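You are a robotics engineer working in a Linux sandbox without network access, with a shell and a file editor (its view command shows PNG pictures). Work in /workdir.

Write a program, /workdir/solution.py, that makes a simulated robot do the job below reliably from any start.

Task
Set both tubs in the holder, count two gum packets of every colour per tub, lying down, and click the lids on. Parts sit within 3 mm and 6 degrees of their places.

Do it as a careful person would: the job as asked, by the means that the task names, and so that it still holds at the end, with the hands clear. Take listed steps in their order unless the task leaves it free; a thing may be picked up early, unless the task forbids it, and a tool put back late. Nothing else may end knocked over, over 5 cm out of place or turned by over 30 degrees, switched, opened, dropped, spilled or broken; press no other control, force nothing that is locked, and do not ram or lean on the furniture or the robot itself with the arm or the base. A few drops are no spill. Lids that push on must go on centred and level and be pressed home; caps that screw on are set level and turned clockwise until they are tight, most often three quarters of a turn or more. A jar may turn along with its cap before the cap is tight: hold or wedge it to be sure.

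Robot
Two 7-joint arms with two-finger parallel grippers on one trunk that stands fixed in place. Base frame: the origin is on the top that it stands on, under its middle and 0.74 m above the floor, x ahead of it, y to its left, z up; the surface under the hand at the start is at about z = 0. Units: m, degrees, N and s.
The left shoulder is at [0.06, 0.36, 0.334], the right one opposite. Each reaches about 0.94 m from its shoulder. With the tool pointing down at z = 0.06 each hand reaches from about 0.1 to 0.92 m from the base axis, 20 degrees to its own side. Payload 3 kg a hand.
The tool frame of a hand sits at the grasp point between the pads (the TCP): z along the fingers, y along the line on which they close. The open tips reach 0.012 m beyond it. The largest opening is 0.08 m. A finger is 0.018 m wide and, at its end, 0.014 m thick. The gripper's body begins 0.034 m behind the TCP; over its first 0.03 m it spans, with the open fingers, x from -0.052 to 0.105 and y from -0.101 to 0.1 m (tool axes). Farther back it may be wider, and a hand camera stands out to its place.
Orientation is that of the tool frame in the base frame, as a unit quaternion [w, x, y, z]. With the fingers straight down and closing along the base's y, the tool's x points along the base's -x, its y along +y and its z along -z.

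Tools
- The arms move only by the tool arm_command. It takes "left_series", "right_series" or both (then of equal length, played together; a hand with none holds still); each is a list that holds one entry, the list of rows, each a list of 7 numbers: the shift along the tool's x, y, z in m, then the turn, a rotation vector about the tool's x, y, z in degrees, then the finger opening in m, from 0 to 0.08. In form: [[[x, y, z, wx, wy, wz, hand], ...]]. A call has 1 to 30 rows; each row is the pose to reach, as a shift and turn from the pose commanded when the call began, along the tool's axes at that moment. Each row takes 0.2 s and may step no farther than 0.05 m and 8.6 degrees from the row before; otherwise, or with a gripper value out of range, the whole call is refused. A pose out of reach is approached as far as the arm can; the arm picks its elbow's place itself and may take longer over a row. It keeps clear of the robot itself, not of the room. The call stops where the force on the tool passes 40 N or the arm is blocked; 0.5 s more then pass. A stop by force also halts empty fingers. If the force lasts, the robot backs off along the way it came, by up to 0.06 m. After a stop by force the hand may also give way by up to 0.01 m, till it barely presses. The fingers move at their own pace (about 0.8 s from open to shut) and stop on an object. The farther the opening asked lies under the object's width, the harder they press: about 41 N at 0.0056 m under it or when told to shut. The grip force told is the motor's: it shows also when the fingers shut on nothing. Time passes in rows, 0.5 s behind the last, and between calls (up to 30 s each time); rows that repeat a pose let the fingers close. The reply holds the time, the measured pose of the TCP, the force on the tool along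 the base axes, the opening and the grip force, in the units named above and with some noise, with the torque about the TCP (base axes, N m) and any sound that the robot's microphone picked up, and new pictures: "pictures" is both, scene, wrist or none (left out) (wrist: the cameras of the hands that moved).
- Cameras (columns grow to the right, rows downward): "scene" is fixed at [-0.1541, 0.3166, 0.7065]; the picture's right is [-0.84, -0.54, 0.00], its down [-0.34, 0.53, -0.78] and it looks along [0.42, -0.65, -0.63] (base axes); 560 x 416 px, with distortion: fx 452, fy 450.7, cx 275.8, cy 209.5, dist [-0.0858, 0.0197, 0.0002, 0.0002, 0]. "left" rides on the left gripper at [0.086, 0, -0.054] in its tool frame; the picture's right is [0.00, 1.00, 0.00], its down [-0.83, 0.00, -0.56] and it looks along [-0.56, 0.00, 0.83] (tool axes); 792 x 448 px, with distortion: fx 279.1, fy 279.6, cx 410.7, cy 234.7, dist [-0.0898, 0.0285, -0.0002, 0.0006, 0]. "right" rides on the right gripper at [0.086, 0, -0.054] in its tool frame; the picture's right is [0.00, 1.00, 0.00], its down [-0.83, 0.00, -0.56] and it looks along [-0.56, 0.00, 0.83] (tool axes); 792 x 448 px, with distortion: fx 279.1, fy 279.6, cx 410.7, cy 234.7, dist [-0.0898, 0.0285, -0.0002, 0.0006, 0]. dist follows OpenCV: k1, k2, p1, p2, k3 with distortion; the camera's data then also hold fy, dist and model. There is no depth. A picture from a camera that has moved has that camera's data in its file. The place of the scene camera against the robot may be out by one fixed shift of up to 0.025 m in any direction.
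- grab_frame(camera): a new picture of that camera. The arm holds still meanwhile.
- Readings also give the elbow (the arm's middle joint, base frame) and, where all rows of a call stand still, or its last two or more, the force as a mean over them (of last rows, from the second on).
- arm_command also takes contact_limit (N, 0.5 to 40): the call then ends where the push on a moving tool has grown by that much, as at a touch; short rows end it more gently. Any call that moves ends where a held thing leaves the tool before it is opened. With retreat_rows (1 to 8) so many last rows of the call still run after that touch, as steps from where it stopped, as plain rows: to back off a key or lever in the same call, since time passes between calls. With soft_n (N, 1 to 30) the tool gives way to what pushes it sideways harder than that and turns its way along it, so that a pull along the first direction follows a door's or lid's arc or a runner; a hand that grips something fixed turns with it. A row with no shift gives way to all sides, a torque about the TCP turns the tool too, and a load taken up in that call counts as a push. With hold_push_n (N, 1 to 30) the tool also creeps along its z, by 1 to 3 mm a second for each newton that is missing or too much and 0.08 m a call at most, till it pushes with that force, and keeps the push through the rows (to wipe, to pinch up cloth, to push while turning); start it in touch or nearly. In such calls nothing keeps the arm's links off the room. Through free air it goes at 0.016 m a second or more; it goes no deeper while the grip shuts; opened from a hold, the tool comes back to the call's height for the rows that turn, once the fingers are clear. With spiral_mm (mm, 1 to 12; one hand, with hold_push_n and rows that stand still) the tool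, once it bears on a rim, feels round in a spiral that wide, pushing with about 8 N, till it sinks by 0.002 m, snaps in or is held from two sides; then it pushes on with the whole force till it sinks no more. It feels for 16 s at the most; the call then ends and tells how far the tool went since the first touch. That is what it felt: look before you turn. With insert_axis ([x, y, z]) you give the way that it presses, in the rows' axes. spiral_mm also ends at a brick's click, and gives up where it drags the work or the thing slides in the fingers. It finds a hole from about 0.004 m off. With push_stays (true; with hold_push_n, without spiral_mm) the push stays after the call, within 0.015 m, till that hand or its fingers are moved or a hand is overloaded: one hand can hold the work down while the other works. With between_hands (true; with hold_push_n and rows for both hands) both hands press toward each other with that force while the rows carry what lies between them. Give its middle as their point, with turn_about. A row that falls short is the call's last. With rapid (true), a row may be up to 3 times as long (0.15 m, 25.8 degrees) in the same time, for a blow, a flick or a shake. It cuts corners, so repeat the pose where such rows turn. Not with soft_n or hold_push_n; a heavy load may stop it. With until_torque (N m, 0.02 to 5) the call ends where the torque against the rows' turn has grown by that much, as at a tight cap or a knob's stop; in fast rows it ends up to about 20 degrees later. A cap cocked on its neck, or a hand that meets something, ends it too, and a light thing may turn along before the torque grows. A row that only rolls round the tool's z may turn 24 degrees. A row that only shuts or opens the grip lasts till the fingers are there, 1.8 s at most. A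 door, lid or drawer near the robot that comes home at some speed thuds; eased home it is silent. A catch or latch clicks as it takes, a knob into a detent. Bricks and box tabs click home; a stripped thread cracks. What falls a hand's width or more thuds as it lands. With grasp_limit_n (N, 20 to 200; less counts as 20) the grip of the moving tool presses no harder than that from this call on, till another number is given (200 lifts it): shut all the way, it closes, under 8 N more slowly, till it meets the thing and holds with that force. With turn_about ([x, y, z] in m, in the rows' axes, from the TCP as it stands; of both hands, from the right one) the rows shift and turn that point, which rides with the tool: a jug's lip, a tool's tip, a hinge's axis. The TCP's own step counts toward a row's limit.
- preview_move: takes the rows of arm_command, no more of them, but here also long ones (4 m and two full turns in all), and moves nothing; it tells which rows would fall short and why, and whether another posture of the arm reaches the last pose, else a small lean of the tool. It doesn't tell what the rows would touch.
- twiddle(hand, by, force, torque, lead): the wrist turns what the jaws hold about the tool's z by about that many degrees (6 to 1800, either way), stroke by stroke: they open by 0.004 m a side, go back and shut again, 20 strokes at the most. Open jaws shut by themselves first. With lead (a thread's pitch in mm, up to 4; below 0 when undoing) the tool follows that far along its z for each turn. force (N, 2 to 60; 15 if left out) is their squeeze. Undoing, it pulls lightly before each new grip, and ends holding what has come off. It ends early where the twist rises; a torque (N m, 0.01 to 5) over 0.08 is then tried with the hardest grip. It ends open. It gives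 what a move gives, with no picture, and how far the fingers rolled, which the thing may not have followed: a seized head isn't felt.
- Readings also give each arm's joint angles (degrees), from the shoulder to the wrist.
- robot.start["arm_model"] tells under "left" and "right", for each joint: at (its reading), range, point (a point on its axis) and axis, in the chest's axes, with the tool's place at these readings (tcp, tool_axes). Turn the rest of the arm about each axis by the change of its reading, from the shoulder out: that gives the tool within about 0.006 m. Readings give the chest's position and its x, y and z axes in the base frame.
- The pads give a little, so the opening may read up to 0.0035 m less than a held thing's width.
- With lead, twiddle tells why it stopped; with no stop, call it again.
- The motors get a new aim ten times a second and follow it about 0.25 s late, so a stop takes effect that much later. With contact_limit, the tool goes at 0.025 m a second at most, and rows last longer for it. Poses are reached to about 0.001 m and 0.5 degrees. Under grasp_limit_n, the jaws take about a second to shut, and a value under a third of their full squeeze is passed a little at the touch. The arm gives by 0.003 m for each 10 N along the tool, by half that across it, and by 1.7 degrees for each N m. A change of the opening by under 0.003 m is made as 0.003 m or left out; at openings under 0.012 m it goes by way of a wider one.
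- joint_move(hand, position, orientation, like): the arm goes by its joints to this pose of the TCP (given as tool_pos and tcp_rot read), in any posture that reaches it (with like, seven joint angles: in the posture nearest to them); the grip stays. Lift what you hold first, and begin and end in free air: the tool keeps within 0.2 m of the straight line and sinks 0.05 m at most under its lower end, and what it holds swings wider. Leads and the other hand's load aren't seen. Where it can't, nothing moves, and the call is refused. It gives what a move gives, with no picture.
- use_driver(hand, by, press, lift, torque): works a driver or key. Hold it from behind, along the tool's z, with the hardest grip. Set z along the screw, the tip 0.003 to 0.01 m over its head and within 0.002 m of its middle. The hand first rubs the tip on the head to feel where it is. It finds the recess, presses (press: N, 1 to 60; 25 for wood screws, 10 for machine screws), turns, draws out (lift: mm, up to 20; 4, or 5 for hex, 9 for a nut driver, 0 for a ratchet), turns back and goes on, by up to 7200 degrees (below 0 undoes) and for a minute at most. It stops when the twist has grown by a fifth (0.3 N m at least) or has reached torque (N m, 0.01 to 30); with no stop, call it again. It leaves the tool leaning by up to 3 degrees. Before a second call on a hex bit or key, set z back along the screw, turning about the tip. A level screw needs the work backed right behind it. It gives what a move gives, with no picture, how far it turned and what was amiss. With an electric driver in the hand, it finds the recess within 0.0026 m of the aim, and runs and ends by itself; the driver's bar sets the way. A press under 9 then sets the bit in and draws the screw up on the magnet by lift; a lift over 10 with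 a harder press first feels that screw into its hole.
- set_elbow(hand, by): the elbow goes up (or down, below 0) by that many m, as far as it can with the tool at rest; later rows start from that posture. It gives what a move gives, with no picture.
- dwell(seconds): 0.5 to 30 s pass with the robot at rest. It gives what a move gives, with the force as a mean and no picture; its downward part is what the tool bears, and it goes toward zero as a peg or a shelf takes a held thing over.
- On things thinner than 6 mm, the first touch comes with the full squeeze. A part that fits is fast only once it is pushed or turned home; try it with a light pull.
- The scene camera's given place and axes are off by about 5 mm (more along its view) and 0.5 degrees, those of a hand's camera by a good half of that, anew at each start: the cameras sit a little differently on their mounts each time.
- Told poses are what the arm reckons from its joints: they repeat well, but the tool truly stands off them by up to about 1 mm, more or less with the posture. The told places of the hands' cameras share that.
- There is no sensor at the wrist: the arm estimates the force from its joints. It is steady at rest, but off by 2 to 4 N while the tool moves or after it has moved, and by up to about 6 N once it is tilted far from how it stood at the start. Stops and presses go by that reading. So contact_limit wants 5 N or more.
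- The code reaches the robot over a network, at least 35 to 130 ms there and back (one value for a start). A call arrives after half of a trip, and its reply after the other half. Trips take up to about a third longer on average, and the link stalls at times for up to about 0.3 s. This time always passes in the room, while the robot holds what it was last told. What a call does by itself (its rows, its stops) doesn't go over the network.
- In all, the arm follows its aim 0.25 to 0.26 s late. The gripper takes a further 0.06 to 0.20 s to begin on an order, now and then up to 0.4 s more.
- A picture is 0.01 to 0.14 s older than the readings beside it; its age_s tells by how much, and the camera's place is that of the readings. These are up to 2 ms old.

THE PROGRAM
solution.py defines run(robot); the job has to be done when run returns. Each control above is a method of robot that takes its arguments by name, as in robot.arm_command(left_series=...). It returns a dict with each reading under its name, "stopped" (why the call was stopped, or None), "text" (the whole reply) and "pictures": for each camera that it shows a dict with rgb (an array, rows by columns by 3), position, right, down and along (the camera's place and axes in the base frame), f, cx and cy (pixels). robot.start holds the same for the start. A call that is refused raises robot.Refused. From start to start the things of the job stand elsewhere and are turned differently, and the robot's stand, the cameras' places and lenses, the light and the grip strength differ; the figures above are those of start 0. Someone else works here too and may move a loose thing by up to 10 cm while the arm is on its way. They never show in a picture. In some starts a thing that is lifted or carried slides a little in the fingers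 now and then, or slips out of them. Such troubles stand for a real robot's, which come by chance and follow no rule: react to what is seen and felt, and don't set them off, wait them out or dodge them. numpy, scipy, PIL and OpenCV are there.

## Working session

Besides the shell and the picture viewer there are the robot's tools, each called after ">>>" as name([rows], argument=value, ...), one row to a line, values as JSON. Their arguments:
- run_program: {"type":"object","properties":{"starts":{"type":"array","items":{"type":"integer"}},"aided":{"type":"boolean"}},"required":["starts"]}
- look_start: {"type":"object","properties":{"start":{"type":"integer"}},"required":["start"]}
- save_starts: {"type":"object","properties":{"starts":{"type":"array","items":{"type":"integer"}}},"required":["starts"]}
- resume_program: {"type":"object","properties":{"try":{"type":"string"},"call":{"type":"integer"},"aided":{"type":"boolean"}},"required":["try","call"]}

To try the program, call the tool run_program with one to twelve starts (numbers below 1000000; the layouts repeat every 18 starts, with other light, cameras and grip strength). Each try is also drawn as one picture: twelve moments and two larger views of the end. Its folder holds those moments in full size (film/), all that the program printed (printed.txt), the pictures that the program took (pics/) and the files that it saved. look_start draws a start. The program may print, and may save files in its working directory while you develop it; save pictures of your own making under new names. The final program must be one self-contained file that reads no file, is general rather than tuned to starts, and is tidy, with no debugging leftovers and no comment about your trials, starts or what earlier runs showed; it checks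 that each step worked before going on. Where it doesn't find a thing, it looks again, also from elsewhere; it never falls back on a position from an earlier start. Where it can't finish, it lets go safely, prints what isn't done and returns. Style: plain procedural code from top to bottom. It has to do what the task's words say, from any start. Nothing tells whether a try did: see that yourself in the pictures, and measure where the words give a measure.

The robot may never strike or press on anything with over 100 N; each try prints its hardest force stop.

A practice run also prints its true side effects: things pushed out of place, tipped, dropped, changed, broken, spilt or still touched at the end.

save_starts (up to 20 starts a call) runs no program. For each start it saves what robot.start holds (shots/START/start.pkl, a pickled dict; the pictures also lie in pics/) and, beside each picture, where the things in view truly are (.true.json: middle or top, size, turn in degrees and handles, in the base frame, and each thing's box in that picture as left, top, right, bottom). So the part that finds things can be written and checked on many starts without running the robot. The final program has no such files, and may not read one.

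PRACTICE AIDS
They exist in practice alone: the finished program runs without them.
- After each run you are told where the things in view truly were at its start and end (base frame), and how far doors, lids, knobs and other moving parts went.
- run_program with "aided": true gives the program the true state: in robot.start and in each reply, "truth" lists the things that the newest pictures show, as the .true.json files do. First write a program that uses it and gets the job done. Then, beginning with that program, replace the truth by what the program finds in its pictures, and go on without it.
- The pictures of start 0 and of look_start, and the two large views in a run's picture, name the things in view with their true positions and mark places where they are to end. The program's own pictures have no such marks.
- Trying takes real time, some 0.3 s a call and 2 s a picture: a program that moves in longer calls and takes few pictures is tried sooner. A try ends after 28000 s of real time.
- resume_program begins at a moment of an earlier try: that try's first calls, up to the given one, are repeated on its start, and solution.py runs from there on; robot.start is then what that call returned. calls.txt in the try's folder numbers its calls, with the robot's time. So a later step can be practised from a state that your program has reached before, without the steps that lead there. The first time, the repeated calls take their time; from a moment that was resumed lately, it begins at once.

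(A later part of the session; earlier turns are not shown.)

```bash
cd /workdir && cat dev/plan.py
```

```text
# ---------------------------------------------------------------- keeping clear

def things_of(*kinds):
    return [thing for thing in THINGS if thing["kind"] in kinds]


def all_but(*ignored):
    return [thing for thing in THINGS if not any(thing is other for other in ignored) and thing["pose"] is not None]


def box_of(thing):
    if thing["kind"] == "card":
        return thing["pose"] @ frame("y", 29, (CARD_FACE[0, 0], 0, 0)) @ moved(0.073, 0, 0.152), np.array([0.075, 0.212, 0.154])
    size = np.array(MODELS[thing["kind"]]["size"])
    return thing["pose"] @ moved(z=size[2] / 2), size / 2


def obstacles(*ignored):
    return MAST_BOXES + FIXED + [box_of(thing) for thing in all_but(*ignored)]


def box_gaps(middles, radii, boxes):
    """The least distance from each set of balls to the boxes."""
    least = np.ones(len(middles))
    low, high = middles.min((0, 1)), middles.max((0, 1))
    for pose, half in boxes:
        extent = abs(pose[:3, :3]) @ half + np.max(radii) + 0.05
        if (pose[:3, 3] + extent > low).all() and (pose[:3, 3] - extent < high).all():
            beyond = abs((middles - pose[:3, 3]) @ pose[:3, :3]) - half
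            distance = np.sqrt((beyond.clip(0) ** 2).sum(-1)) + beyond.max(-1).clip(None, 0)
            least = np.minimum(least, (distance - radii).min(-1))
    return least


def ball_gaps(middles, radii, others, other_radii):
    return (norm(middles[:, :, None] - others[:, None], axis=-1) - radii[:, None] - other_radii).min((1, 2))


def surface(kind):
    """Points all over a thing, in its frame."""
    length, width, height = MODELS[kind]["size"]
    return np.concatenate([grid(np.linspace(-length, length, 5) / 2, np.linspace(-width, width, 4) / 2, z).reshape(-1, 3) for z in (0, height)])


def tool_room(tools, opening, boxes, load=None):
    """How far the hand, and what it holds, keeps from the room and the arms' feet at each of these poses."""
    tools = np.array(tools)
    balls = np.concatenate([HAND_BALLS] + [(FINGER_BALLS + (0, opening / 2, 0, 0)) * (1, side, 1, 1) for side in (1, -1)])
    wider = np.where(np.arange(len(balls)) < len(HAND_BALLS), 0, 0.022)
    if load:
        points = apply(load["hold"], surface(load["thing"]["kind"]))
        balls, wider = np.r_[balls, np.c_[points, np.zeros(len(points))]], np.r_[wider, np.full(len(points), -0.015)]
    middles, radii = balls[:, :3] @ tools[:, :3, :3].transpose(0, 2, 1) + tools[:, None, :3, 3], balls[:, 3]
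    table = (middles[..., 2] - radii)[:, :len(HAND_BALLS)].min(1)
    return np.minimum.reduce([box_gaps(middles, radii, boxes), ball_gaps(middles, radii + wider, FOOT_BALLS[None, :, :3], FOOT_BALLS[:, 3]), table])


def arm_balls(hand, joints):
    frames = link_frames(hand, joints)
    return np.stack([frames[int(link)][:, :3] @ (x, y, z, 1) for link, x, y, z, _ in ARM_BALLS], 1)


def arm_room(hand, joints, boxes, other_joints=PARKED):
    """How far the links keep from the room and from the robot in each of these postures."""
    middles, radii = arm_balls(hand, joints), ARM_BALLS[:, 4]
    links, outer = slice(UPPER_ARM.stop, -4), slice(UPPER_ARM.stop, None)
    own = ball_gaps(middles[:, FOREARM], radii[FOREARM], middles[:, UPPER_ARM], radii[UPPER_ARM])
    other = ball_gaps(middles[:, outer], radii[outer], arm_balls(OTHER[hand], other_joints), radii)
    room = np.minimum(box_gaps(middles[:, links], radii[links], boxes), (middles[..., 2] - radii)[:, links].min(1))
    return np.minimum.reduce([own - 0.014, other - 0.014, room - 0.01])


def squeeze(room):
    """The cost of having only so much room."""
    return np.where(room < 0.003, np.inf, 6 * (1 - room / 0.016).clip(0) ** 2)


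def strain(hand, joints):
    """The cost of each posture: near the joints' ends, with the elbow swung out, or like one that the robot has refused."""
    slack = np.minimum(joints - JOINT_LOW, JOINT_HIGH - joints)
    costs = (((10 - slack).clip(0) / 5) ** 2).sum(1) + ((joints[:, [0, 2, 4]] / (130, 80, 80)) ** 2).sum(1)
    for refused in ARMS[hand]["refused"]:
        costs[abs(joints - refused).max(1) < 10] = np.inf
    return costs


def next_posture(hand, tool, joints, boxes):
    """The posture that the arm can slide into from these joints on its way to a pose nearby, and its cost."""
    options = postures(hand, tool, joints[6] + np.arange(-45, 45.1, 1.5))
    options = options[abs(options - joints).max(1) < 50]
    if len(options) == 0:
        return None, np.inf
    costs = strain(hand, options) + squeeze(arm_room(hand, options, boxes))
    best = np.argmin(costs + (((options - joints) / 30) ** 2).sum(1))
    return options[best], costs[best]


def best_posture(hand, tools, boxes):
    """The posture at the first of these poses from which the arm follows them all most easily, and its cost."""
    options = postures(hand, tools[-1])
    options = options[np.argsort(strain(hand, options))[:100]]
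    if len(options) == 0:
        return None, np.inf
    costs = strain(hand, options) + squeeze(arm_room(hand, options, boxes))
    for _ in range(3):
        joints, worst = options[np.argmin(costs)], costs.min()
        costs[abs(options - joints).max(1) < 25] = np.inf
        for tool in tools[-2::-1]:
            if np.isfinite(worst):
                joints, cost = next_posture(hand, tool, joints, boxes)
                worst = max(worst, cost)
        if np.isfinite(worst):
            return joints, float(worst)
    return None, np.inf


def plan_route(hand, goal):
    """Postures that lead to the goal's in clear straight moves of the joints, or None."""
    arm = ARMS[hand]
    start, boxes = arm["joints"], obstacles()

    def along(a, b):
        return np.linspace(a, b, int(abs(b - a).max() / 3) + 3)

    def room(joints):
        tools = link_frames(hand, joints)[-1]
        return np.minimum.reduce([tool_room(tools, max(arm["opening"], 0), boxes, arm["load"]), tools[:, 2, 3] - 0.09,
                                  arm_room(hand, joints, boxes, ARMS[OTHER[hand]]["joints"]), -tools[:, 2, 2] - 0.45])

    def clear(a, b):
        joints = along(a, b)
        ends = [slack - 0.002 + abs(joints - end).max(1) * 0.0003 for end, slack in zip((start, goal), end_rooms)]
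        return (room(joints) > np.minimum.reduce(ends + [np.full(len(joints), 0.02)])).all()

    def hops(a, b):
        places = link_frames(hand, along(a, b))[-1][:, :3, 3]
        stray = norm(places - np.linspace(places[0], places[-1], len(places)), axis=1).max()
        if stray < 0.13 and places[:, 2].min() > min(places[0, 2], places[-1, 2]) - 0.03:
            return [b]
        return hops(a, (a + b) / 2) + hops((a + b) / 2, b)

    end_rooms = room(np.array([start, goal]))
    if clear(start, goal):
        return hops(start, goal)
    vias = [np.array([swing, lift, 0, bend, 0, 180 - lift - bend, roll]) for swing in range(-105, 91, 15)
            for lift, bend in ((-15, 135), (-15, 110), (5, 135)) for roll in (start[6], (start[6] + goal[6]) / 2, goal[6])]
    for joints in (start, (start + goal) / 2, goal):
        tool = link_frames(hand, joints)[-1][0]
        for x, z in ((0, 0.07), (0, 0.16), (0.07, 0.05), (0.12, 0.12), (-0.08, 0.1)):
            raised, cost = next_posture(hand, moved(x, 0, z) @ tool, joints, boxes)
            vias += [raised] if np.isfinite(cost) else []
    vias = np.array(vias)
    vias = sorted(vias[(room(vias) > 0.02) & np.isfinite(strain(hand, vias))], key=lambda via: norm(via - start) + norm(via - goal))
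    outward, inward = [], []
    for via in vias:
        leaves, arrives = clear(start, via), clear(via, goal)
        if leaves and arrives:
            return hops(start, via) + hops(via, goal)
        outward += [via] * bool(leaves)
        inward += [via] * bool(arrives)
    for a, b in sorted(((a, b) for a in outward for b in inward), key=lambda ab: norm(ab[0] - start) + norm(ab[0] - ab[1]) + norm(ab[1] - goal))[:150]:
        if clear(a, b):
            return hops(start, a) + hops(a, b) + hops(b, goal)
    return None


# ---------------------------------------------------------------- choosing grips

def grip(penalty, opening, width, z, turn, pitch=0, roll=0, x=0.0, y=0.0):
    """tool: the hand's pose in the thing's frame. hold: the thing's pose in the hand, once the pads have squared it."""
    return {"penalty": penalty, "opening": opening, "width": width, "tool": down(z, turn, pitch, roll, x, y),
            "hold": inv(down(z, turn, pitch, 0, x, y)), "name": (opening, turn, pitch, roll, x, y)}


def plain_grips(kind):
    """Grips with which a thing can go straight to its place."""
    if kind in ROW:
        return [grip(abs(pitch) / 4 + abs(roll) / 6, 0.028, 0.008, 0.0265, turn, pitch, roll)
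                for turn in (0, 180) for pitch in (0, 8, -8) for roll in (0, 6, -6, 11, -11)]
    z, pitches = {"tub": (0.052, (0, 10, -10, 20, -20)), "lid": (0.016, (0, 10, -10))}[kind]
    return [grip(abs(pitch) / 8 + abs(x) * 100 + (opening < 0.08), opening, 0.058, z, turn, pitch, 0, x)
            for turn in (0, 180) for pitch in pitches for x in (0, 0.01, -0.01) for opening in (0.08, 0.07)]


def awkward_grips(kind):
    """Grips that serve only to move a thing to where it is easier to get at. Flat things are slid under the fingertips."""
    leans = (0, 15, -15, 28, -28, 40, -40)
    if kind in ROW:
        return ([grip(abs(pitch) / 20 + abs(roll) / 8 + abs(x) * 50, 0.028, 0.008, 0.0225, turn, pitch, roll, x)
                 for turn in (0, 180) for pitch in leans for roll in (0, 11, -11) for x in (0, 0.015, -0.015)]
                + [grip(2 + abs(pitch) / 20, 0.064, 0.046, 0.0225, turn, pitch) for turn in (90, 270) for pitch in leans])
    if kind == "tub":
        return ([grip(abs(pitch) / 20 + abs(x) * 50, 0.074, 0.058, 0.054, turn, pitch, 0, x)
                 for turn in (0, 180) for pitch in leans for x in (0, 0.02, -0.02)]
                + [grip(2 + abs(pitch) / 20, 0.026, 0.003, 0.057, turn + flip, pitch, 0, side * x, side * y)
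                   for turn, x, y in ((0, 0, 0.0275), (90, 0.0375, 0)) for flip in (0, 180) for side in (1, -1) for pitch in leans[:5]])
    if kind == "lid":
        return [grip(abs(pitch) / 10 + abs(x) * 60, 0.02, 0, 0.028, turn, pitch, 0, x)
                for turn in range(0, 360, 20) for pitch in leans[:3] for x in (0, 0.015, -0.015)]
    spots = [(0.06, 0, x, 0) for x in (0, 0.046, -0.046)] + [(0.032, 90, x, y) for x in (0.023, -0.023, 0.069, -0.069) for y in (0.039, -0.039)]
    return [grip(abs(pitch) / 10 + np.hypot(x, y) * 30, opening, 0, 0.026, turn + flip, pitch, 0, x, y)
            for opening, turn, x, y in spots for flip in (0, 180) for pitch in leans[:3]]


def approaches(tool):
    """Ways down to a pose, as (penalty, [hover, ready, pose]): from straight above, or from the side away from a foot."""
    foot = min(ARM_FOOT.values(), key=lambda foot: norm(tool[:2, 3] - foot[:2]))
    away = (tool[:2, 3] - foot[:2]) / norm(tool[:2, 3] - foot[:2])
    return [(shift * 20, [moved(*away * shift, max(HOVER - tool[2, 3], 0.07)) @ tool, moved(z=READY) @ tool, tool])
            for shift in ((0, 0.04, 0.08) if norm(tool[:2, 3] - foot[:2]) < 0.3 else (0,))]


def filled_in(stops):
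    return [stops[0]] + [pose for a, b in zip(stops, stops[1:]) for pose in between(a, b, 3)]


def hand_change(hand):
    return float(norm(ARMS[hand]["joints"] - PARKED) < 10)


def plan_pick(thing, grips, limit, onward):
    """The easiest way to take the thing, counting the cost of what is to follow; None if all cost more than the limit."""
    boxes, options, later = obstacles(thing), [], {}
    for grip in grips:
        for penalty, stops in approaches(thing["pose"] @ grip["tool"]):
            cost = grip["penalty"] + penalty + squeeze(tool_room(filled_in(stops), grip["opening"], boxes).min())
            options += [(cost + hand_change(hand), hand, grip, stops, (hand, grip["name"], penalty)) for hand in HANDS]
    best = None
    for cost, hand, grip, stops, name in sorted(options, key=lambda option: option[0]):
        held = (hand, grip["hold"].tobytes())
        if cost + later.get(held, 0) < limit and name not in thing.get("failed", ()):
            joints, effort = best_posture(hand, stops, boxes)
            if cost + effort < limit and held not in later:
                later[held] = onward(hand, grip)
            cost += effort + later.get(held, 0)
            if cost < limit:
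                limit, best = cost, {"thing": thing, "hand": hand, "grip": grip, "stops": stops, "joints": joints, "name": name, "cost": cost}
    return best


def on_table(pose, opening):
    """A goal. touches: the things that the hand may come near there. opening: the fingers' as they let go."""
    return {"pose": pose, "touches": [], "opening": opening, "hover": HOVER}


def plan_put(hand, thing, hold, goal):
    """The easier of the two ways round to bring a held thing down on the goal."""
    boxes = obstacles(thing, *goal["touches"])
    ways = []
    for turn in (0, 180):
        tool = goal["pose"] @ frame("z", turn) @ inv(hold)
        stops = [moved(z=max(goal["hover"] - tool[2, 3], 0.04)) @ tool, tool]
        cost = squeeze(tool_room(filled_in(stops), goal["opening"], boxes).min())
        joints, effort = best_posture(hand, stops, boxes) if np.isfinite(cost) else (None, np.inf)
        ways.append({"turn": turn, "joints": joints, "cost": float(cost + effort)})
    return min(ways, key=lambda way: way["cost"])


def plan_delivery(things, goals, limit):
    """The easiest way to bring one of the things straight to one of the goals."""
    best = None
    for thing in things:
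        for goal in goals:
            way = plan_pick(thing, plain_grips(thing["kind"]), limit, lambda hand, grip: plan_put(hand, thing, grip["hold"], goal)["cost"])
            if way:
                limit, best = way["cost"], {**way, "goal": goal}
    return best


def place(thing, pose):
    """Notes a thing's new pose; what stands on it goes along."""
    for rider in THINGS:
        if rider.get("on") is thing:
            place(rider, pose @ inv(thing["pose"]) @ rider["pose"])
    thing["pose"] = pose


def table_room(thing, poses):
    """How far the thing would keep from the others and from the table's edge at each of these poses."""
    length, width, height = MODELS[thing["kind"]]["size"]
    points = grid(np.linspace(-length, length, 13) / 2, np.linspace(-width, width, 11) / 2, height / 2).reshape(-1, 3)
    points = np.array([apply(pose, points) for pose in poses])
    riders = [other for other in THINGS if other.get("on") is thing]
    return np.minimum(box_gaps(points, 0, obstacles(thing, *riders) + FOOT_BOXES), points[..., 0].min(1) - WORK_AREA[0])


def slide_places(thing):
    """Poses to which the thing can be slid, the handiest first."""
    pose = thing["pose"]
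    steps = [(abs(far - 0.033) + abs(turn) * 0.0008, moved(*apply(frame("z", way), (far, 0, 0))) @ pose @ frame("z", turn))
             for far in (0.02, 0.033, 0.055, 0.08, 0.12, 0.17) for way in range(0, 360, 30) for turn in (0, 18, -18, 40, -40)]
    least = min(table_room(thing, [pose])[0] - 0.001, 0.006)
    return [goal for _, goal in sorted(steps, key=lambda step: step[0]) if table_room(thing, between(pose, goal, 6)).min() > least]


def free_places(thing, near):
    """Poses on the bare table with room all round for the thing, the nearest first."""
    spots = [frame("z", turn, (x, y, 0)) for x in np.arange(0.2, 0.6, 0.05) for y in np.arange(-0.7, 0.7, 0.05) for turn in (0, 90, 45, 135)]
    return sorted((spot for spot, room in zip(spots, table_room(thing, spots)) if room > 0.035), key=lambda spot: apart(spot, near))[::3]


def plan_shift(thing, pose):
    """The easiest way to slide or carry the thing to this pose on the table."""
    start, boxes = thing["pose"], obstacles(thing)

    def carried(hand, grip):
        return plan_put(hand, thing, grip["hold"], on_table(pose, grip["opening"]))["cost"]

    def slid(hand, grip):
        tools = [step @ grip["tool"] for step in [start] + between(start, pose, 3)]
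        tools.append(moved(z=READY) @ tools[-1])
        cost = squeeze(tool_room(tools, grip["opening"], still).min())
        return cost + (best_posture(hand, tools[::-1], boxes)[1] if np.isfinite(cost) else 0)

    still = obstacles(thing, *[other for other in THINGS if other.get("on") is thing])
    way = plan_pick(thing, awkward_grips(thing["kind"]), HARD, slid if thing["kind"] in SLID else carried)
    return way and {**way, "to": pose}


def plan_easing(thing, goals):
    """A way to move the thing, or the rack that it stands in, so that it can then be brought to one of the goals."""
    for mover in [thing["on"], thing] if thing.get("on") else [thing]:
        start, tries = mover["pose"], 0
        if not plan_pick(mover, awkward_grips(mover["kind"]), HARD, lambda hand, grip: 0):
            continue
        for pose in (slide_places(mover) if mover["kind"] in SLID else free_places(mover, start))[:150]:
            place(mover, pose)
            helps = plan_delivery([thing], goals, EASY - 3)
            place(mover, start)
            way = plan_shift(mover, pose) if helps else None
            tries += bool(helps)
            if way:
                return way
            if tries > 12:
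                break
    return None


def plan_looks(spot, hands=HANDS):
    """Postures from which a hand's camera sees this spot, one for each side, the easiest first."""
    boxes, found = obstacles(), []
    tall = [box for box in boxes + FOOT_BOXES if corners(box)[:, 2].max() > 0.1]
    for turn in range(0, 360, 45):
        for back in (0.02, 0.1, 0.19):
            tool = frame("z", turn, (*spot[:2, 3], 0)) @ down(0.2, x=-back)
            sight = np.linspace(apply(tool, CAMERA), spot[:3, 3] + (0, 0, 0.03), 12)
            if tool_room([tool], 0.08, boxes)[0] > 0.02 and box_gaps(sight[None], 0, tall)[0] > 0.015:
                for hand in hands:
                    joints, cost = best_posture(hand, [tool], boxes)
                    cost += back * 15 + hand_change(hand) * 2 + (0.5 if turn % 180 else 0) + (1 if turn % 90 else 0)
                    found += [(cost + norm(joints - ARMS[hand]["joints"]) / 300, hand, joints, turn)] if np.isfinite(cost) else []
    best = {}
    for _, hand, joints, turn in sorted(found, key=lambda look: look[0]):
        best.setdefault(turn, (hand, joints))
    return list(best.values())
```

```bash
cd /workdir && cat dev/job.py
```

```text
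# ---------------------------------------------------------------- moving

class Setback(Exception):
    """A step did not work as planned."""


def note(reply):
    for hand, arm in ARMS.items():
        w, *vector = reply[hand + "_tcp_rot"]
        arm["tool"] = moved(*reply[hand + "_tool_pos"])
        arm["tool"][:3, :3] = Rotation.from_quat([*vector, w]).as_matrix()
        arm.update(joints=np.array(reply[hand + "_joint angles"], float), opening=reply[hand + "_opening"], force=reply[hand + "_ft_force"])
        arm.setdefault("aim", arm["tool"])
    LINK["reply"] = reply


def check_load(hand):
    arm = ARMS[hand]
    if arm["load"] and not 0.6 * arm["load"]["width"] < arm["opening"] + 0.001 < arm["load"]["width"] + 0.005:
        thing, arm["load"] = arm["load"]["thing"], None
        thing.update(pose=None, near=arm["tool"])
        raise Setback(f"the {thing['kind']} is not in the {hand} hand")


def glide(hand, *stops, opening=None, step=0.03, rest=0, **options):
    """Moves the tool in straight lines through the stops; tells whether it got to the last."""
    arm = ARMS[hand]
    arm["order"] = arm["order"] if opening is None else opening
    poses = []
    for start, end in zip((arm["aim"],) + stops, stops or (arm["aim"],)):
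        change = difference(start, end)
        poses += between(start, end, int(max(norm(change[:3]) / 1000 / step, norm(change[3:]) / 6)) + 1)
    poses += poses[-1:] * rest
    for first in range(0, len(poses), 30):
        batch = poses[first:first + 30]
        rows = [[*(difference(arm["aim"], pose) / (1000, 1000, 1000, 1, 1, 1)).tolist(), arm["order"]] for pose in batch]
        note(LINK["robot"].arm_command(**{hand + "_series": [rows]}, **options))
        short = (LINK["reply"]["stopped"] or "out of reach" in LINK["reply"]["text"] or "hold_push_n" in options
                 or apart(arm["tool"], batch[-1]) > 0.004)
        arm["aim"] = arm["tool"] if short else batch[-1]
        check_load(hand)
        if short:
            return False
    return True


def go(hand, *stops, **options):
    if not glide(hand, *stops, **options):
        raise Setback(f"the {hand} hand was held up")


def hop(hand, joints):
    """One move by the joints. Where the robot refuses the posture, the elbow is swung further and further."""
    arm, tool = ARMS[hand], link_frames(hand, joints)[-1][0]
    *vector, w = Rotation.from_matrix(tool[:3, :3]).as_quat().tolist()
    swung = postures(hand, tool, joints[6] + np.arange(-40, 41, 8))
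    swung = sorted((other for other in swung if 5 < abs(other - joints).max() < 60
                    and arm_room(hand, other, obstacles(), ARMS[OTHER[hand]]["joints"])[0] > 0.005), key=lambda other: norm(other - joints))
    for like in [joints] + swung:
        try:
            note(LINK["robot"].joint_move(hand=hand, position=tool[:3, 3].tolist(), orientation=[w, *vector], like=like.tolist()))
        except LINK["robot"].Refused:
            arm["refused"].append(like)
            continue
        arm["aim"] = arm["tool"] if LINK["reply"]["stopped"] else tool
        check_load(hand)
        if LINK["reply"]["stopped"]:
            raise Setback(f"the {hand} arm was held up")
        return
    raise Setback(f"the {hand} arm refuses the way")


def travel(hand, joints):
    """Brings the arm to this posture, with the other one out of the way."""
    arm = ARMS[hand]
    if norm(difference(arm["tool"], link_frames(hand, joints)[-1][0])) < 6 and abs(arm["joints"] - joints).max() < 25:
        return
    if joints is not PARKED:
        travel(OTHER[hand], PARKED)
    route = plan_route(hand, joints)
    if route is None:
        arm["refused"].append(joints)
        raise Setback(f"the {hand} arm has no clear way")
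    for via in route:
        hop(hand, via)


def rise(hand, height=HOVER):
    """Lifts the hand straight up; near an arm's foot it also backs away from it."""
    tool = ARMS[hand]["aim"]
    if tool[2, 3] < height - 0.005:
        ways = [[ready, moved(z=height - hover[2, 3]) @ hover] for _, (hover, ready, _) in approaches(tool)]
        ways = [way[1:] if height - tool[2, 3] < READY else way for way in ways]
        glide(hand, *max(ways, key=lambda way: min(tool_room(way[-1:], ARMS[hand]["opening"], MAST_BOXES)[0], 0.01)))


def lower(hand, tool, limit=7):
    """Goes down slowly till the load touches; gives how far above this pose that is."""
    for _ in range(2):
        glide(hand, moved(z=-0.004) @ tool, step=0.003, contact_limit=limit)
        height = ARMS[hand]["tool"][2, 3] - tool[2, 3]
        if height < 0.003:
            break
    return height


def let_go(hand, opening):
    ARMS[hand]["load"] = None
    glide(hand, opening=opening, rest=1)


# ---------------------------------------------------------------- looking

def snap(hand, opening=None):
    glide(hand, opening=opening, rest=1, pictures="wrist")
    arm = ARMS[hand]
    arm["aim"] = arm["tool"]
    return make_view(hand, LINK["reply"]["pictures"][hand], arm["tool"], arm["opening"])


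def look(hand, opening=None):
    return bare(snap(hand, opening))


def survey(x, pitch):
    """Pictures of the whole table from high up."""
    views = []
    for hand, y in (("left", 0.68), ("left", 0.42), ("left", 0.14), ("right", -0.12), ("right", -0.4), ("right", -0.68)):
        joints, cost = best_posture(hand, [down(0.44, 0, pitch, x=x, y=y)], obstacles())
        if np.isfinite(cost):
            travel(hand, joints)
            views.append(snap(hand, 0.08))
    for hand in HANDS:
        if hand not in MOUNT:
            calibrate(hand, views)
    return [bare(view) for view in views]


def around(pose, reach=0.15):
    return pose[0, 3] - reach, pose[0, 3] + reach, pose[1, 3] - reach, pose[1, 3] + reach


def is_other(thing, pose):
    """Whether a thing that shows at this pose is another one of the kind, which is known already."""
    gap = 0.015 if thing["kind"] in ROW else 0.04
    return any(other["kind"] == thing["kind"] and apart(other["pose"], pose) < gap for other in all_but(thing))


def masked(views, things):
    return [without(view, [solid(thing) for thing in things], 1) for view in views]


def refit(thing, views, freedom=ON_TABLE):
    """Brings the thing's pose up to date from these views; tells whether they show it."""
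    model = MODELS[thing["kind"]]
    pose, support = fit_outline(views, thing["pose"], model["outlines"], freedom, (10, 5, 2))
    if support < model["close"]:
        for found in find(views, thing["kind"], around(thing["pose"])):
            other, better = fit_outline(views, found["pose"], model["outlines"], reaches=(4, 2))
            if better > support and not is_other(thing, other):
                pose, support = turned_like(other, thing["pose"]), better
    if support >= model["close"]:
        place(thing, pose)
    return support >= model["close"]


def views_from(looks):
    for hand, joints in looks:
        try:
            travel(hand, joints)
        except Setback:
            continue
        yield snap(hand, 0.08)


def close_views(spot, count=3):
    """Views of a spot from near by, from one side after another."""
    return (bare(view) for view in views_from(plan_looks(spot)[:count]))


def confirm(thing):
    return any(refit(thing, [view]) for view in close_views(thing["pose"], 2))


def tune(hand, holder):
    """Settles the camera's mount, and where the holder stands as this arm reckons."""
    looks = sorted(plan_looks(holder["pose"], [hand])[:5], key=lambda look: look[1][6])
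    views = list(views_from(looks))
    if len(views) > 1:
        ARMS[hand]["offset"] = calibrate_finely(hand, views, holder["pose"]) @ inv(holder["pose"])


def read_rack(rack):
    """Finds the rack's exact pose and the colours of the packets in it."""
    views = []
    for view in close_views(rack["pose"]):
        if refit(rack, [view]):
            views.append(view)
            colours = [colour_at(views, rack["pose"] @ slot) for slot in SLOTS]
            if all(colours):
                break
    if views:
        THINGS.extend({"kind": colour, "pose": rack["pose"] @ slot, "on": rack} for colour, slot in zip(colours, SLOTS) if colour)
        rack["home"] = rack["pose"]
    return bool(views)


def wall_at(x):
    return moved(x + 0.3, 0, 0.5), np.array([0.3, 2, 1])


def find_everything():
    views = []
    for x, pitch in SURVEYS:
        views += survey(x, pitch)
        THINGS.clear()
        spare = {}
        for kind, count in (("card", 2), ("rack", 2), ("holder", 1), ("lid", 2), ("tub", 2)):
            found = find(masked(views, THINGS), kind)
            THINGS.extend(found[:count])
            spare[kind] = found[count:]
        wall = max([solid(card)[:, 0].max() for card in things_of("card")], default=WORK_AREA[1])
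        FIXED[:] = clutter(masked(views, THINGS)) + [wall_at(wall)]
        for tub in things_of("tub"):
            while not confirm(tub):
                if not spare["tub"]:
                    THINGS[:] = all_but(tub)
                    break
                tub.update(spare["tub"].pop(0))
        if len(things_of("rack", "holder", "lid", "tub")) == 7 and confirm(*things_of("holder")):
            holder, = things_of("holder")
            holder["pose"] = turned_like(holder["pose"], frame("z", 90))
            for hand in sorted(HANDS, key=hand_change):
                tune(hand, holder)
            if all(read_rack(rack) for rack in things_of("rack")):
                return
    raise Setback("not all the parts are to be seen")


def find_again(thing):
    """Looks for a thing that is not where it was: round that place first, then all over the table."""
    near = thing["near"]
    thing.update(pose=None, on=None, failed=[])
    for way in (None,) + SURVEYS:
        views = survey(*way) if way else list(close_views(near))
        known = [other for other in all_but(thing) if other["kind"] != "rack" or thing["kind"] not in ROW]
        for found in find(masked(views, known), thing["kind"], WORK_AREA if way else around(near, 0.22))[:3] if views else ():
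            thing["pose"] = found["pose"]
            if not is_other(thing, found["pose"]) and confirm(thing):
                return
            thing["pose"] = None
    THINGS[:] = [other for other in THINGS if other is not thing]
    raise Setback(f"a {thing['kind']} is lost")


# ---------------------------------------------------------------- taking and moving things

def sight(thing, views):
    """Checks the thing's pose from the hand that is to take it."""
    before = thing["pose"]
    if thing.get("on"):
        refit(thing["on"], views)
    if not refit(thing, views, SIDEWAYS if thing["kind"] in ROW else ON_TABLE):
        thing.update(pose=None, near=before)
        raise Setback(f"a {thing['kind']} is not where it was")
    change = difference(before, thing["pose"])
    if norm(change[:3]) > 12 or norm(change[3:]) > 12:
        thing.update(failed=[], unsure=True)
        raise Setback(f"a {thing['kind']} has been moved")


def come_down(way):
    """Brings the fingers to just above the planned grip, and gives that grip's pose as the camera has it."""
    thing, hand, grip = way["thing"], way["hand"], way["grip"]
    thing.setdefault("failed", []).append(way["name"])
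    travel(hand, way["joints"])
    sight(thing, [look(hand, grip["opening"])])
    go(hand, moved(z=READY) @ thing["pose"] @ grip["tool"])
    sight(thing, [look(hand)])
    tool = thing["pose"] @ grip["tool"]
    if tool_room([tool], grip["opening"], obstacles(thing))[0] < 0:
        raise Setback(f"there is no room at the {thing['kind']}")
    return tool


def take(way):
    thing, hand, grip = way["thing"], way["hand"], way["grip"]
    tool = come_down(way)
    go(hand, moved(z=0.022) @ tool, tool, step=0.006, rest=1, contact_limit=8)
    glide(hand, opening=0, grasp_limit_n=25)
    if abs(ARMS[hand]["opening"] + 0.0005 - grip["width"]) > 0.003:
        glide(hand, opening=grip["opening"])
        raise Setback(f"the grip on the {thing['kind']} missed")
    ARMS[hand]["load"] = {"thing": thing, "hold": grip["hold"], "width": grip["width"]}
    thing.update(pose=None, on=None, failed=[])
    go(hand, moved(z=0.012) @ tool, step=0.006)
    rise(hand, max(HOVER, tool[2, 3] + 0.05))


def bring_over(hand, goal):
    """Carries the load to above the goal; gives the pose of the tool that puts it there."""
    arm, load = ARMS[hand], ARMS[hand]["load"]
    for _ in range(4):
        way, refused = plan_put(hand, load["thing"], load["hold"], goal), len(arm["refused"])
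        if not np.isfinite(way["cost"]):
            break
        try:
            travel(hand, way["joints"])
        except Setback:
            if len(arm["refused"]) > refused and arm["load"]:
                continue
            raise
        measure_hold(load, look(hand))
        return arm["offset"] @ goal["pose"] @ frame("z", way["turn"]) @ inv(load["hold"])
    raise Setback(f"the {load['thing']['kind']} can't be brought to its place")


def measure_hold(load, view):
    pass


def set_down(hand, pose, opening):
    """Puts the load on the bare table."""
    thing = ARMS[hand]["load"]["thing"]
    tool = bring_over(hand, on_table(pose, opening))
    go(hand, moved(z=0.03) @ tool)
    lower(hand, tool, 6)
    let_go(hand, opening)
    thing.update(pose=pose, unsure=True)
    rise(hand)


def shift(way):
    """Moves a thing to another place on the table."""
    thing, hand, grip = way["thing"], way["hand"], way["grip"]
    if thing["kind"] not in SLID:
        take(way)
        return set_down(hand, way["to"], grip["opening"])
    tool = come_down(way)
    go(hand, moved(z=0.006) @ tool)
    if glide(hand, moved(z=-0.008) @ tool, step=0.002, contact_limit=6):
        raise Setback(f"the fingers did not meet the {thing['kind']}")
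    end = way["to"] @ grip["tool"]
    glide(hand, moved(z=ARMS[hand]["aim"][2, 3] - end[2, 3]) @ end, step=0.008, hold_push_n=9)
    place(thing, ARMS[hand]["tool"] @ inv(tool) @ thing["pose"])
    place(thing, frame("z", np.degrees(np.arctan2(*thing["pose"][1::-1, 0])), (*thing["pose"][:2, 3], 0)))
    rise(hand)
    refit(thing, [look(hand)])
    thing["failed"] = []


def fetch(kind, goals):
    """Takes a thing of this kind for one of the goals, first moving it if it is hard to get at."""
    for _ in range(4):
        for thing in [thing for thing in THINGS if thing["pose"] is None]:
            find_again(thing)
        things = [thing for thing in things_of(kind) if "goal" not in thing]
        for thing in things:
            if thing.pop("unsure", False) and kind in ROW and not thing.get("on"):
                refit(thing, list(close_views(thing["pose"], 4)))
        way = plan_delivery(things, goals, EASY)
        easing = None if way else next(filter(None, (plan_easing(thing, goals) for thing in things)), None)
        if not easing:
            break
        shift(easing)
    way = way or plan_delivery(things, goals, HARD)
    if not way:
        raise Setback(f"no {kind} can be reached")
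    take(way)
    return way["hand"], way["thing"], way["goal"]


def recover():
    """After a setback: the hands come clear, and what they hold goes back on the table."""
    for hand, arm in ARMS.items():
        try:
            rise(hand, HOVER + 0.01)
            if arm["load"]:
                thing, hold, opening = arm["load"]["thing"], arm["load"]["hold"], min(arm["load"]["width"] + 0.02, 0.08)
                for spot in free_places(thing, arm["tool"]):
                    if plan_put(hand, thing, hold, on_table(spot, opening))["cost"] < 6:
                        set_down(hand, spot, opening)
                        break
        except Setback as setback:
            print("Setback:", setback)


def keep_trying(step, *details):
    for _ in range(6):
        try:
            step(*details)
            return True
        except Setback as setback:
            print("Setback:", setback)
            recover()
    return False


# ---------------------------------------------------------------- the steps of the job

def seat_tub():
    holder, = things_of("holder")
    filled = [tub["goal"]["pocket"] for tub in things_of("tub") if "goal" in tub]
    goals = [{"pose": holder["pose"] @ POCKETS[k], "pocket": k, "touches": [holder], "opening": 0.08, "hover": 0.15} for k in (0, 1) if k not in filled]
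    hand, tub, goal = fetch("tub", goals)
    tool = bring_over(hand, goal)
    go(hand, moved(z=0.035) @ tool, rest=1)
    if lower(hand, tool) > 0.004 and tub.get("missed"):
        glide(hand, rest=2, hold_push_n=9, spiral_mm=5, insert_axis=(-tool[2, :3]).tolist())
    if ARMS[hand]["tool"][2, 3] > tool[2, 3] + 0.004:
        tub["missed"] = True
        raise Setback("the tub does not go into its pocket")
    let_go(hand, 0.08)
    tub.update(pose=goal["pose"], goal=goal, packets=[])
    rise(hand, 0.16)
    look(hand)


def add_packet(tub, colour):
    """Lowers a packet into the tub, and with it pushes those that are there along to make the row."""
    goal = {"pose": tub["pose"] @ frame("z", 90, (0, 0, PACKET_LIFT)), "touches": things_of("holder", "tub"), "opening": 0.012, "hover": 0.125}
    hand, packet, goal = fetch(colour, [goal])
    tool = bring_over(hand, goal)
    strokes = STROKES[len(tub["packets"])]
    stops = [moved(*tub["pose"][:3, 0] * stroke / 1000) @ tool for stroke in strokes]
    go(hand, moved(z=0.068) @ stops[0], rest=1)
    go(hand, moved(z=0.02) @ stops[0], step=0.012, contact_limit=10)
    go(hand, *stops, step=0.004, contact_limit=12)
    side = np.clip(strokes[-1], -6, 6)
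    go(hand, moved(*tub["pose"][:3, 0] * side / 1000 + (0, 0, 0.006)) @ tool, step=0.004, rest=1)
    let_go(hand, 0.012)
    THINGS[:] = [thing for thing in THINGS if thing is not packet]
    tub["packets"].append(colour)
    rise(hand, 0.125)
    look(hand, 0.028)


def close_tub():
    tubs = [tub for tub in things_of("tub") if len(tub["packets"]) == len(ROW) and not tub.get("closed")]
    goals = [{"pose": tub["pose"] @ LID_ON_TUB, "tub": tub, "touches": things_of("holder", "tub"), "opening": 0.08, "hover": 0.135} for tub in tubs]
    hand, lid, goal = fetch("lid", goals)
    tool = bring_over(hand, goal)
    go(hand, moved(z=0.018) @ tool, rest=2)
    glide(hand, moved(z=-0.002) @ tool, step=0.002, contact_limit=6)
    let_go(hand, 0.08)
    lid["pose"] = moved(z=0.004) @ goal["pose"]
    go(hand, moved(z=0.05) @ tool)
    look(hand)
    tips = moved(*(goal["pose"] - tool)[:2, 3], 0.0275 + goal["pose"][2, 3] - tool[2, 3]) @ tool
    go(hand, moved(z=0.016) @ tips, opening=0, rest=5)
    glide(hand, moved(z=-0.004) @ tips, step=0.002, contact_limit=5)
    unloaded = ARMS[hand]["force"][2]
    for _ in range(8):
        if "snap" in LINK["reply"]["text"] or ARMS[hand]["force"][2] > 25:
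            break
        glide(hand, moved(z=-0.0015) @ ARMS[hand]["aim"], rest=2)
    clicked = "snap" in LINK["reply"]["text"]
    rise(hand, 0.15)
    look(hand, 0.08)
    if not clicked:
        raise Setback("the lid did not click")
    lid.update(pose=goal["pose"], goal=goal)
    goal["tub"]["closed"] = True


def tidy_rack(rack):
    """Slides a rack back that had to be moved far."""
    change = difference(rack["home"], rack["pose"])
    if norm(change[:3]) > 40 or norm(change[3:]) > 24:
        ways = (plan_shift(rack, pose) for pose in between(rack["pose"], rack["home"], 4)[:0:-1])
        way = next(filter(None, ways), None)
        if not way:
            raise Setback("a rack can't be slid back")
        shift(way)
        tidy_rack(rack)


def do_job():
    """Gives what could not be done."""
    for hand, arm in ARMS.items():
        x, _, z = arm["aim"][:3, 3]
        raised = moved(z=max(0.42 - z, 0)) @ arm["aim"]
        glide(hand, raised, moved(x=min(0.48 - x, 0)) @ raised)
    FIXED[:] = [wall_at(0.6), (moved(0.6, 0, 0.14), np.array([0.35, 2, 0.14]))]
    if not keep_trying(find_everything):
        return ["the parts were not all found; nothing is packed"]
    if not (keep_trying(seat_tub) and keep_trying(seat_tub)):
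        return ["a tub is not in the holder; nothing is packed"]
    undone = []
    for tub in things_of("tub"):
        undone += [f"a {colour} packet is missing from a tub" for colour in FILLING if not keep_trying(add_packet, tub, colour)]
    undone += ["a lid is not on" for tub in things_of("tub") if len(tub["packets"]) < len(ROW) or not keep_trying(close_tub)]
    return undone + ["a rack is out of place" for rack in things_of("rack") if not keep_trying(tidy_rack, rack)]


def run(robot):
    LINK["robot"] = robot
    note(robot.start)
    undone = do_job()
    for hand in HANDS:
        let_go(hand, 0.08)
        keep_trying(travel, hand, PARKED)
    print("Not done: " + "; ".join(undone) if undone else "Both tubs are filled and closed.")
```

```bash
cd /workdir && cat dev/debug.py; cat dev/t4.py; cat dev/t9.py | head -60; cat dev/ld.py
```

```text
# ================================================================ development only
import pickle, time, sys, os, traceback
_LOG = open("log.txt", "w"); _REC = open("rec.pkl", "wb"); _VIEWS = open("views.pkl", "wb")
_D = {"calls": 0, "pics": 0, "truth": None, "t0": time.time(), "setbacks": []}
np.set_printoptions(precision=4, suppress=True, linewidth=200)
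def log(*a): print(*a, file=_LOG, flush=True)
def _p(T):
    if T is None: return "None"
    return "(%.4f %.4f %.4f y%.1f)" % (*T[:3, 3], np.degrees(np.arctan2(T[1, 0], T[0, 0])) % 180)
def _true(kind, T):
    key = "packet" if kind in ROW else kind
    c = [t for t in _D["truth"] or [] if key in t["name"].split()[-1]]
    if not c or T is None: return ""
    mid = apply(T, (0, 0, MODELS[kind]["size"][2] / 2))
    t = min(c, key=lambda t: norm(mid - t["centre"]))
    return "err[%.1f %.1f %.1f mm %.1f deg tilt %s]" % (*((mid - t["centre"]) * 1000), (np.degrees(np.arctan2(T[1, 0], T[0, 0])) - t["yaw"] + 90) % 180 - 90, t.get("tilt"))
class _Proxy:
    def __init__(s, r): s.r = r; s.Refused = r.Refused; s.start = r.start; s.keep("start", {}, r.start)
    def keep(s, name, kw, r):
        r = dict(r); pics = r.get("pictures") or {}
        r["pictures"] = {k: {**p, "rgb": cv2.imencode(".png", p["rgb"])[1]} for k, p in pics.items()}
        pickle.dump((name, kw, r), _REC); _REC.flush()
        if pics and r.get("truth"): _D["truth"] = r["truth"]
    def __getattr__(s, name):
        def call(**kw):
            f = sys._getframe(1); who = []
            while f and len(who) < 2:
                if f.f_code.co_name not in ("glide", "go", "call", "wrapped", "look", "<genexpr>", "<listcomp>"): who.append(f.f_code.co_name)
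                f = f.f_back
            _D["calls"] += 1
            try: r = getattr(s.r, name)(**kw)
            except s.Refused as e:
                log(_D["calls"], name, "REFUSED", *((kw["hand"], np.round(kw["position"], 3), np.round(kw["like"]).tolist()) if name == "joint_move" else (e,))); pickle.dump((name, kw, str(e)), _REC); raise
            s.keep(name, kw, r)
            h = kw.get("hand") or ("left" if "left_series" in kw else "right")
            extra = {k[:40]: str(v)[:90] for k, v in r.items() if k not in ("text", "t", "pictures", "truth", "stopped", "chest position", "chest axes") and not k.startswith(("left_", "right_", "stopped", "left joints allow", "right joints allow"))}
            off = "" if name != "joint_move" else "like-off %.0f" % abs(np.array(kw["like"]) - r[h + "_joint angles"]).max()
            log(_D["calls"], "t%.0f" % r["t"], "<".join(who), name[:5], h[0], r[h + "_tool_pos"], "F", r[h + "_ft_force"], "op", r[h + "_opening"],
                np.round(r[h + "_joint angles"]).astype(int).tolist(), off, ("STOP " + r["stopped"][:110]) if r["stopped"] else "", extra or "")
            return r
        return call
def _wrap(name, after=None, before=None):
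    f = globals()[name]
    def wrapped(*a, **k):
        t = time.process_time(); b = before and before(*a, **k); r = f(*a, **k)
        if after: after(r, time.process_time() - t, b, *a, **k)
        return r
    globals()[name] = wrapped
def _snap(v, dt, b, hand, *a):
    _D["pics"] += 1; v["id"] = _D["calls"]
    load = ARMS[hand]["load"]; f = sys._getframe(2); who = []
    while f and len(who) < 5: who.append(f.f_code.co_name); f = f.f_back
    pickle.dump({"id": v["id"], "hand": hand, "tool": v["tool"], "opening": v["opening"], "who": who, "mount": dict(MOUNT), "table": dict(TABLE_TONE), "fixed": list(FIXED),
                 "things": [{"kind": t["kind"], "pose": t["pose"], "on": bool(t.get("on")), "packets": list(t.get("packets", []))} for t in THINGS],
                 "load": load and {"kind": load["thing"]["kind"], "hold": load["hold"]}}, _VIEWS); _VIEWS.flush()
    if "close_tub" in who[:3] and _D["truth"]: log("     lids", [(t["name"][-3:], t["centre"], t["yaw"], t.get("tilt")) for t in _D["truth"] if t["name"][-3:] in ("lid", "tub") and norm(np.array(t["centre"][:2]) - v["tool"][:2, 3]) < 0.05])
    if "add_packet" in who[:3] and "bring_over" not in who and "come_down" not in who and _D["truth"]:
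        for tub in things_of("tub"):
            I = inv(tub["pose"]); P = [(apply(I, t["centre"]) * 1000, t) for t in _D["truth"] if "packet" in t["name"]]
            log("     in tub", sorted((round(p[0]), round(p[1]), round(p[2]), round((t["yaw"] - np.degrees(np.arctan2(I[0, 1], I[0, 0]))) % 180 - 90), t.get("tilt")) for p, t in P if abs(p[0]) < 40 and abs(p[1]) < 30 and p[2] < 70))
    if load and _D["truth"]: log("     hold", _true(load["thing"]["kind"], v["tool"] @ load["hold"]))
_wrap("snap", _snap)
_wrap("fit_outline", lambda r, *a, **k: _D.__setitem__("sup", _D.get("sup", []) + [round(r[1], 2)]))
def _refit(r, dt, b, thing, views, *a, **k):
    log("     refit", thing["kind"], r, _D["sup"], _p(thing["pose"]), "moved %.1f" % (1000 * apart(b, thing["pose"])), _true(thing["kind"], thing["pose"]), "%.1fs" % dt)
_wrap("refit", _refit, lambda thing, *a, **k: (_D.__setitem__("sup", []), thing["pose"])[1])
def _way(w): return w and (w["thing"]["kind"], _p(w["thing"]["pose"]), w["name"], round(w["cost"], 1), _p(w.get("to")))
_wrap("come_down", None, lambda w: log("== come_down", _way(w)))
_wrap("plan_easing", lambda r, dt, *a: log("== easing", _way(r), "%.0fs" % dt))
_wrap("plan_route", lambda r, dt, *a: (dt > 1.5 or r is None) and log("     route", r and len(r), "%.1fs" % dt, ARMS[a[1]]["joints"], a[2]))
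_wrap("tune", lambda r, dt, b, hand, holder: log("== tune", hand, b, "->", difference(np.eye(4), MOUNT[hand]), _p(ARMS[hand]["offset"] @ holder["pose"]), "%.1fs" % dt), lambda hand, holder: difference(np.eye(4), MOUNT[hand]))
_wrap("find_everything", lambda *a: [log("  ", t["kind"], _p(t["pose"]), round(t.get("sure", 0), 2)) for t in THINGS])
for _n in ("seat_tub", "add_packet", "close_tub", "find_again", "recover"):
    _wrap(_n, None, lambda *a, n=_n: log("=====", n, *[x for x in a if not isinstance(x, dict)]))
_print = print
def print(*a, **k):
    if k: return _print(*a, **k)
    _print("!!!!!", *a, file=_LOG, flush=True)
    if a[0] == "Setback:":
        _D["setbacks"].append("%d %s" % (_D["calls"], a[1]))
        if len(_D["setbacks"]) > MAX_SETBACKS: raise KeyboardInterrupt
    else: _print(*a)
MAX_SETBACKS = 14
_run = run
def run(robot):
    try: _run(_Proxy(robot))
    except BaseException:
        log(traceback.format_exc()); _print(traceback.format_exc()[-300:])
    _print("calls", _D["calls"], "pics", _D["pics"], "real %.0fs cpu %.0fs" % (time.time() - _D["t0"], time.process_time()), "setbacks", len(_D["setbacks"]), _D["setbacks"][:4])
__name__='x'
exec(open('/workdir/dev/t9.py').read())
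def sw(w): return w and '%s %.1f %s %s'%(w['hand'][0],w['cost'],w['name'][1],w['name'][2])
def do(things,goals):
    for k in range(3):
        t0=time.time(); w=plan_delivery(things,goals,EASY)
        if w: 
            if w['cost']>8: print('    ok',w['thing']['kind'],xyy(w['thing']['pose']),sw(w),'%.1fs'%(time.time()-t0))
            return w
        e=None
        for t in things:
            e=e or plan_easing(t,goals)
        if not e:
            w=plan_delivery(things,goals,HARD); print('    HARD',things[0]['kind'],xyy(things[0]['pose']),sw(w),'%.1fs'%(time.time()-t0)); return w or {'thing':things[0],'goal':goals[0]}
        print('    ease',e['thing']['kind'],xyy(e['thing']['pose']),'->',xyy(e['to']),'%.0f mm'%(1000*apart(e['to'],e['thing']['pose'])),sw(e),'%.1fs'%(time.time()-t0),flush=True)
        place(e['thing'],e['to'])
for i in map(int,sys.argv[1:]):
    H=setup(i); K=things_of; print(i,flush=True); T0=time.time()
    for n,t in enumerate(K('green')): t['on']=K('rack')[n//8]
    goals=[{'pose':H['pose']@p,'touches':[H],'opening':0.08,'hover':0.15} for p in POCKETS]; tubs=K('tub')
    while goals:
        w=do(tubs,goals); w['thing']['pose']=w['goal']['pose']; goals=[g for g in goals if g is not w['goal']]; tubs=[t for t in tubs if t is not w['thing']]
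    for n in range(16):
        goal={'pose':H['pose']@POCKETS[n%2]@frame('z',90,(0,0,.013)),'touches':[H,*K('tub')],'opening':0.012,'hover':0.125}
        w=do(K('green')[-1:],[goal]); THINGS[:]=all_but(w['thing'])
    goals=[{'pose':H['pose']@p@LID_ON_TUB,'touches':[H,*K('tub')],'opening':0.08,'hover':0.135} for p in POCKETS]; lids=K('lid')
    while goals:
        w=do(lids,goals); w['thing']['pose']=w['goal']['pose']; goals=[g for g in goals if g is not w['goal']]; lids=[t for t in lids if t is not w['thing']]
    print('    %.0fs'%(time.time()-T0))
exec(open('/workdir/dev/ld.py').read())
def setup(i):
    things,cl=pickle.load(open(f'v/w{i}.pkl','rb')); THINGS[:]=things
    wall=max(solid(t)[:,0].max() for t in things if t['kind']=='card')
    FIXED[:]=cl+[(moved(wall+0.1,0,0.5),np.array([0.1,2,1]))]
    for h in HANDS: ARMS[h]={'joints':PARKED+20,'opening':0.08,'load':None,'refused':[]}
    H=things_of('holder')[0]; H['pose']=turned_like(H['pose'],frame('z',90))
    for r in things_of('rack'): THINGS.extend({'kind':'green','pose':r['pose']@s} for s in SLOTS)
    return H
def why(hand,joints,boxes):
    middles, radii = arm_balls(hand, joints), ARM_BALLS[:, 4]
    links, outer = slice(UPPER_ARM.stop, -4), slice(UPPER_ARM.stop, None)
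    own = ball_gaps(middles[:, FOREARM], radii[FOREARM], middles[:, UPPER_ARM], radii[UPPER_ARM])
    other = ball_gaps(middles[:, outer], radii[outer], arm_balls(OTHER[hand], PARKED), radii)
    room = np.minimum(box_gaps(middles[:, links], radii[links], boxes), (middles[..., 2] - radii)[:, links].min(1))
    return np.c_[own,other,room]*1000
if __name__=='__main__':
  for i in (0,6,7,8,13,16):
    H=setup(i); boxes=obstacles(H,*things_of('tub'))
    for p in POCKETS:
        print(i,xyy(H['pose']@p))
        for nm,g,d in(('tub',plain_grips('tub')[0],np.eye(4)),('pk',plain_grips('green')[0],frame('z',90,(0,0,.013)))):
            for turn in (0,180):
                tool=H['pose']@p@d@frame('z',turn)@inv(g['hold'])
                s=''
                for T in (tool,moved(z=.11-tool[2,3])@tool,moved(z=.15-tool[2,3])@tool):
                    Q=postures('right',T)
                    if not len(Q): s+=' | none'; continue
                    c=strain(Q)+squeeze(arm_room('right',Q,boxes)); k=np.argmin(c) if np.isfinite(c).any() else np.argmin(strain(Q))
                    s+=' | %.1f %s %s'%(c[k],Q[k].round().astype(int),why('right',Q[k],boxes)[0].round().astype(int))
                print('  ',nm,turn,'room %.0f'%(1000*tool_room([tool,moved(z=.09)@tool],0.08 if nm=='tub' else .012,boxes).min()),s)
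import sys,warnings,time,os; sys.path.insert(0,'/workdir/dev')
from u import load,proj,ray,ortho,survey,truth,shots,show,mont,pickle,glob,json
for f in ('head','geo','kin1','see','plan','job'):
    if os.path.exists(f'/workdir/dev/{f}.py'): exec(compile(open(f'/workdir/dev/{f}.py').read(),f'/workdir/dev/{f}.py','exec'))
np.set_printoptions(precision=3,suppress=True,linewidth=170)
def sviews(i):
    out=[]
    for h,p,pos,q,j in pickle.load(open(glob.glob(f'/workdir/runs/00[45]_start{i}/log.pkl')[0],'rb')):
        T=moved(*pos); T[:3,:3]=Rotation.from_quat([*q[1:],q[0]]).as_matrix(); v=make_view(h,p,T,0.08); v['rgb']=p['rgb']; out.append(v)
    for h in HANDS: calibrate(h,out)
    return [without_hand(v) for v in out]
def xyy(T): return '(%.4f %.4f %5.1f)'%(T[0,3],T[1,3],np.degrees(np.arctan2(T[1,0],T[0,0]))%180)
def pic(v):
    im=v['rgb'][:,:,::-1].copy(); im[np.isnan(v['tone'][...,0])]//=2; return im
def draw(im,v,T,shape,col=(0,255,0),s=1):
    P=apply(T,shape); h=cv2.convexHull(bearings(v,P).astype(np.float32),returnPoints=False)[:,0]
    Q=np.concatenate([np.linspace(P[i],P[j],10) for i,j in zip(h,np.roll(h,-1))])
    cv2.polylines(im,[(((pixels(v,Q)+.5)*s-.5)*8).astype(np.int32)],True,col,1,cv2.LINE_AA,3)
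def stream(f):
    with open(f,'rb') as h:
        while True:
            try: yield pickle.load(h)
            except EOFError: return
class Run:
    def __init__(s,name):
        s.dir=glob.glob(f'/workdir/runs/{name}')[0]; s.rec=list(stream(s.dir+'/rec.pkl')); s.meta={m['id']:m for m in stream(s.dir+'/views.pkl')}
        last=s.meta[max(s.meta)]; s.mount,s.table=last['mount'],last['table']
    def view(s,i,mask=True):
        m=s.meta[i]; r=s.rec[i][2]; p=dict(r['pictures'][m['hand']]); p['rgb']=cv2.imdecode(p['rgb'],1)
        MOUNT.update(s.mount); TABLE_TONE.update(s.table)
        v=make_view(m['hand'],p,m['tool'],m['opening']); v=bare(v) if mask else v
        v.update(rgb=p['rgb'],truth=r.get('truth'),meta=m,id=i); return v
    def ids(s,*who): return [i for i,m in s.meta.items() if all(w in m['who'] for w in who)]
    def show(s,ids,out='v/a.png',cols=3,scale=0.7,crop=None,things=False):
        ims=[]
        for i in ids:
            v=s.view(i); im=v['rgb'][:,:,::-1].copy()
            if crop: x0,y0,x1,y1=crop
            else: x0,y0,x1,y1=0,0,792,448
            im=cv2.resize(im,None,fx=scale,fy=scale,interpolation=cv2.INTER_CUBIC if scale>1 else cv2.INTER_AREA)
            if things:
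                L=v['meta']['load']
                for t in v['meta']['things']+([{'kind':L['kind'],'pose':v['tool']@L['hold']}] if L else []):
                    if t['pose'] is not None and apart(t['pose'],v['tool'])<0.25: draw(im,v,t['pose'],MODELS[t['kind']]['outlines'][0][0],s=scale)
            im=im[int(y0*scale):int(y1*scale),int(x0*scale):int(x1*scale)].copy()
            cv2.putText(im,str(i),(5,15),0,0.5,(0,255,255),1); ims.append(im)
        mont(ims,out,cols)
def tpose(t):
    if 'packet' in t['name']: return frame('z',t['yaw'],(*t['centre'][:2],t['centre'][2]-0.0105))
    return frame('z',t['yaw'],(*t['centre'][:2],t['centre'][2]-0.033))
def zoom(v,centre,half,s,shapes=(),label=''):
    c=pixels(v,centre).astype(int); im=cv2.resize(v['rgb'][:,:,::-1],None,fx=s,fy=s,interpolation=cv2.INTER_CUBIC)
    for T,shape,col in shapes: draw(im,v,T,shape,col,s)
    im=cv2.copyMakeBorder(im,*[half*s]*4,cv2.BORDER_CONSTANT); c=c.clip(0,(791,447))
    im=im[c[1]*s:(c[1]+2*half)*s,c[0]*s:(c[0]+2*half)*s].copy(); cv2.putText(im,f"{v['id']} {label}",(5,15),0,0.5,(0,255,255),1); return im
```

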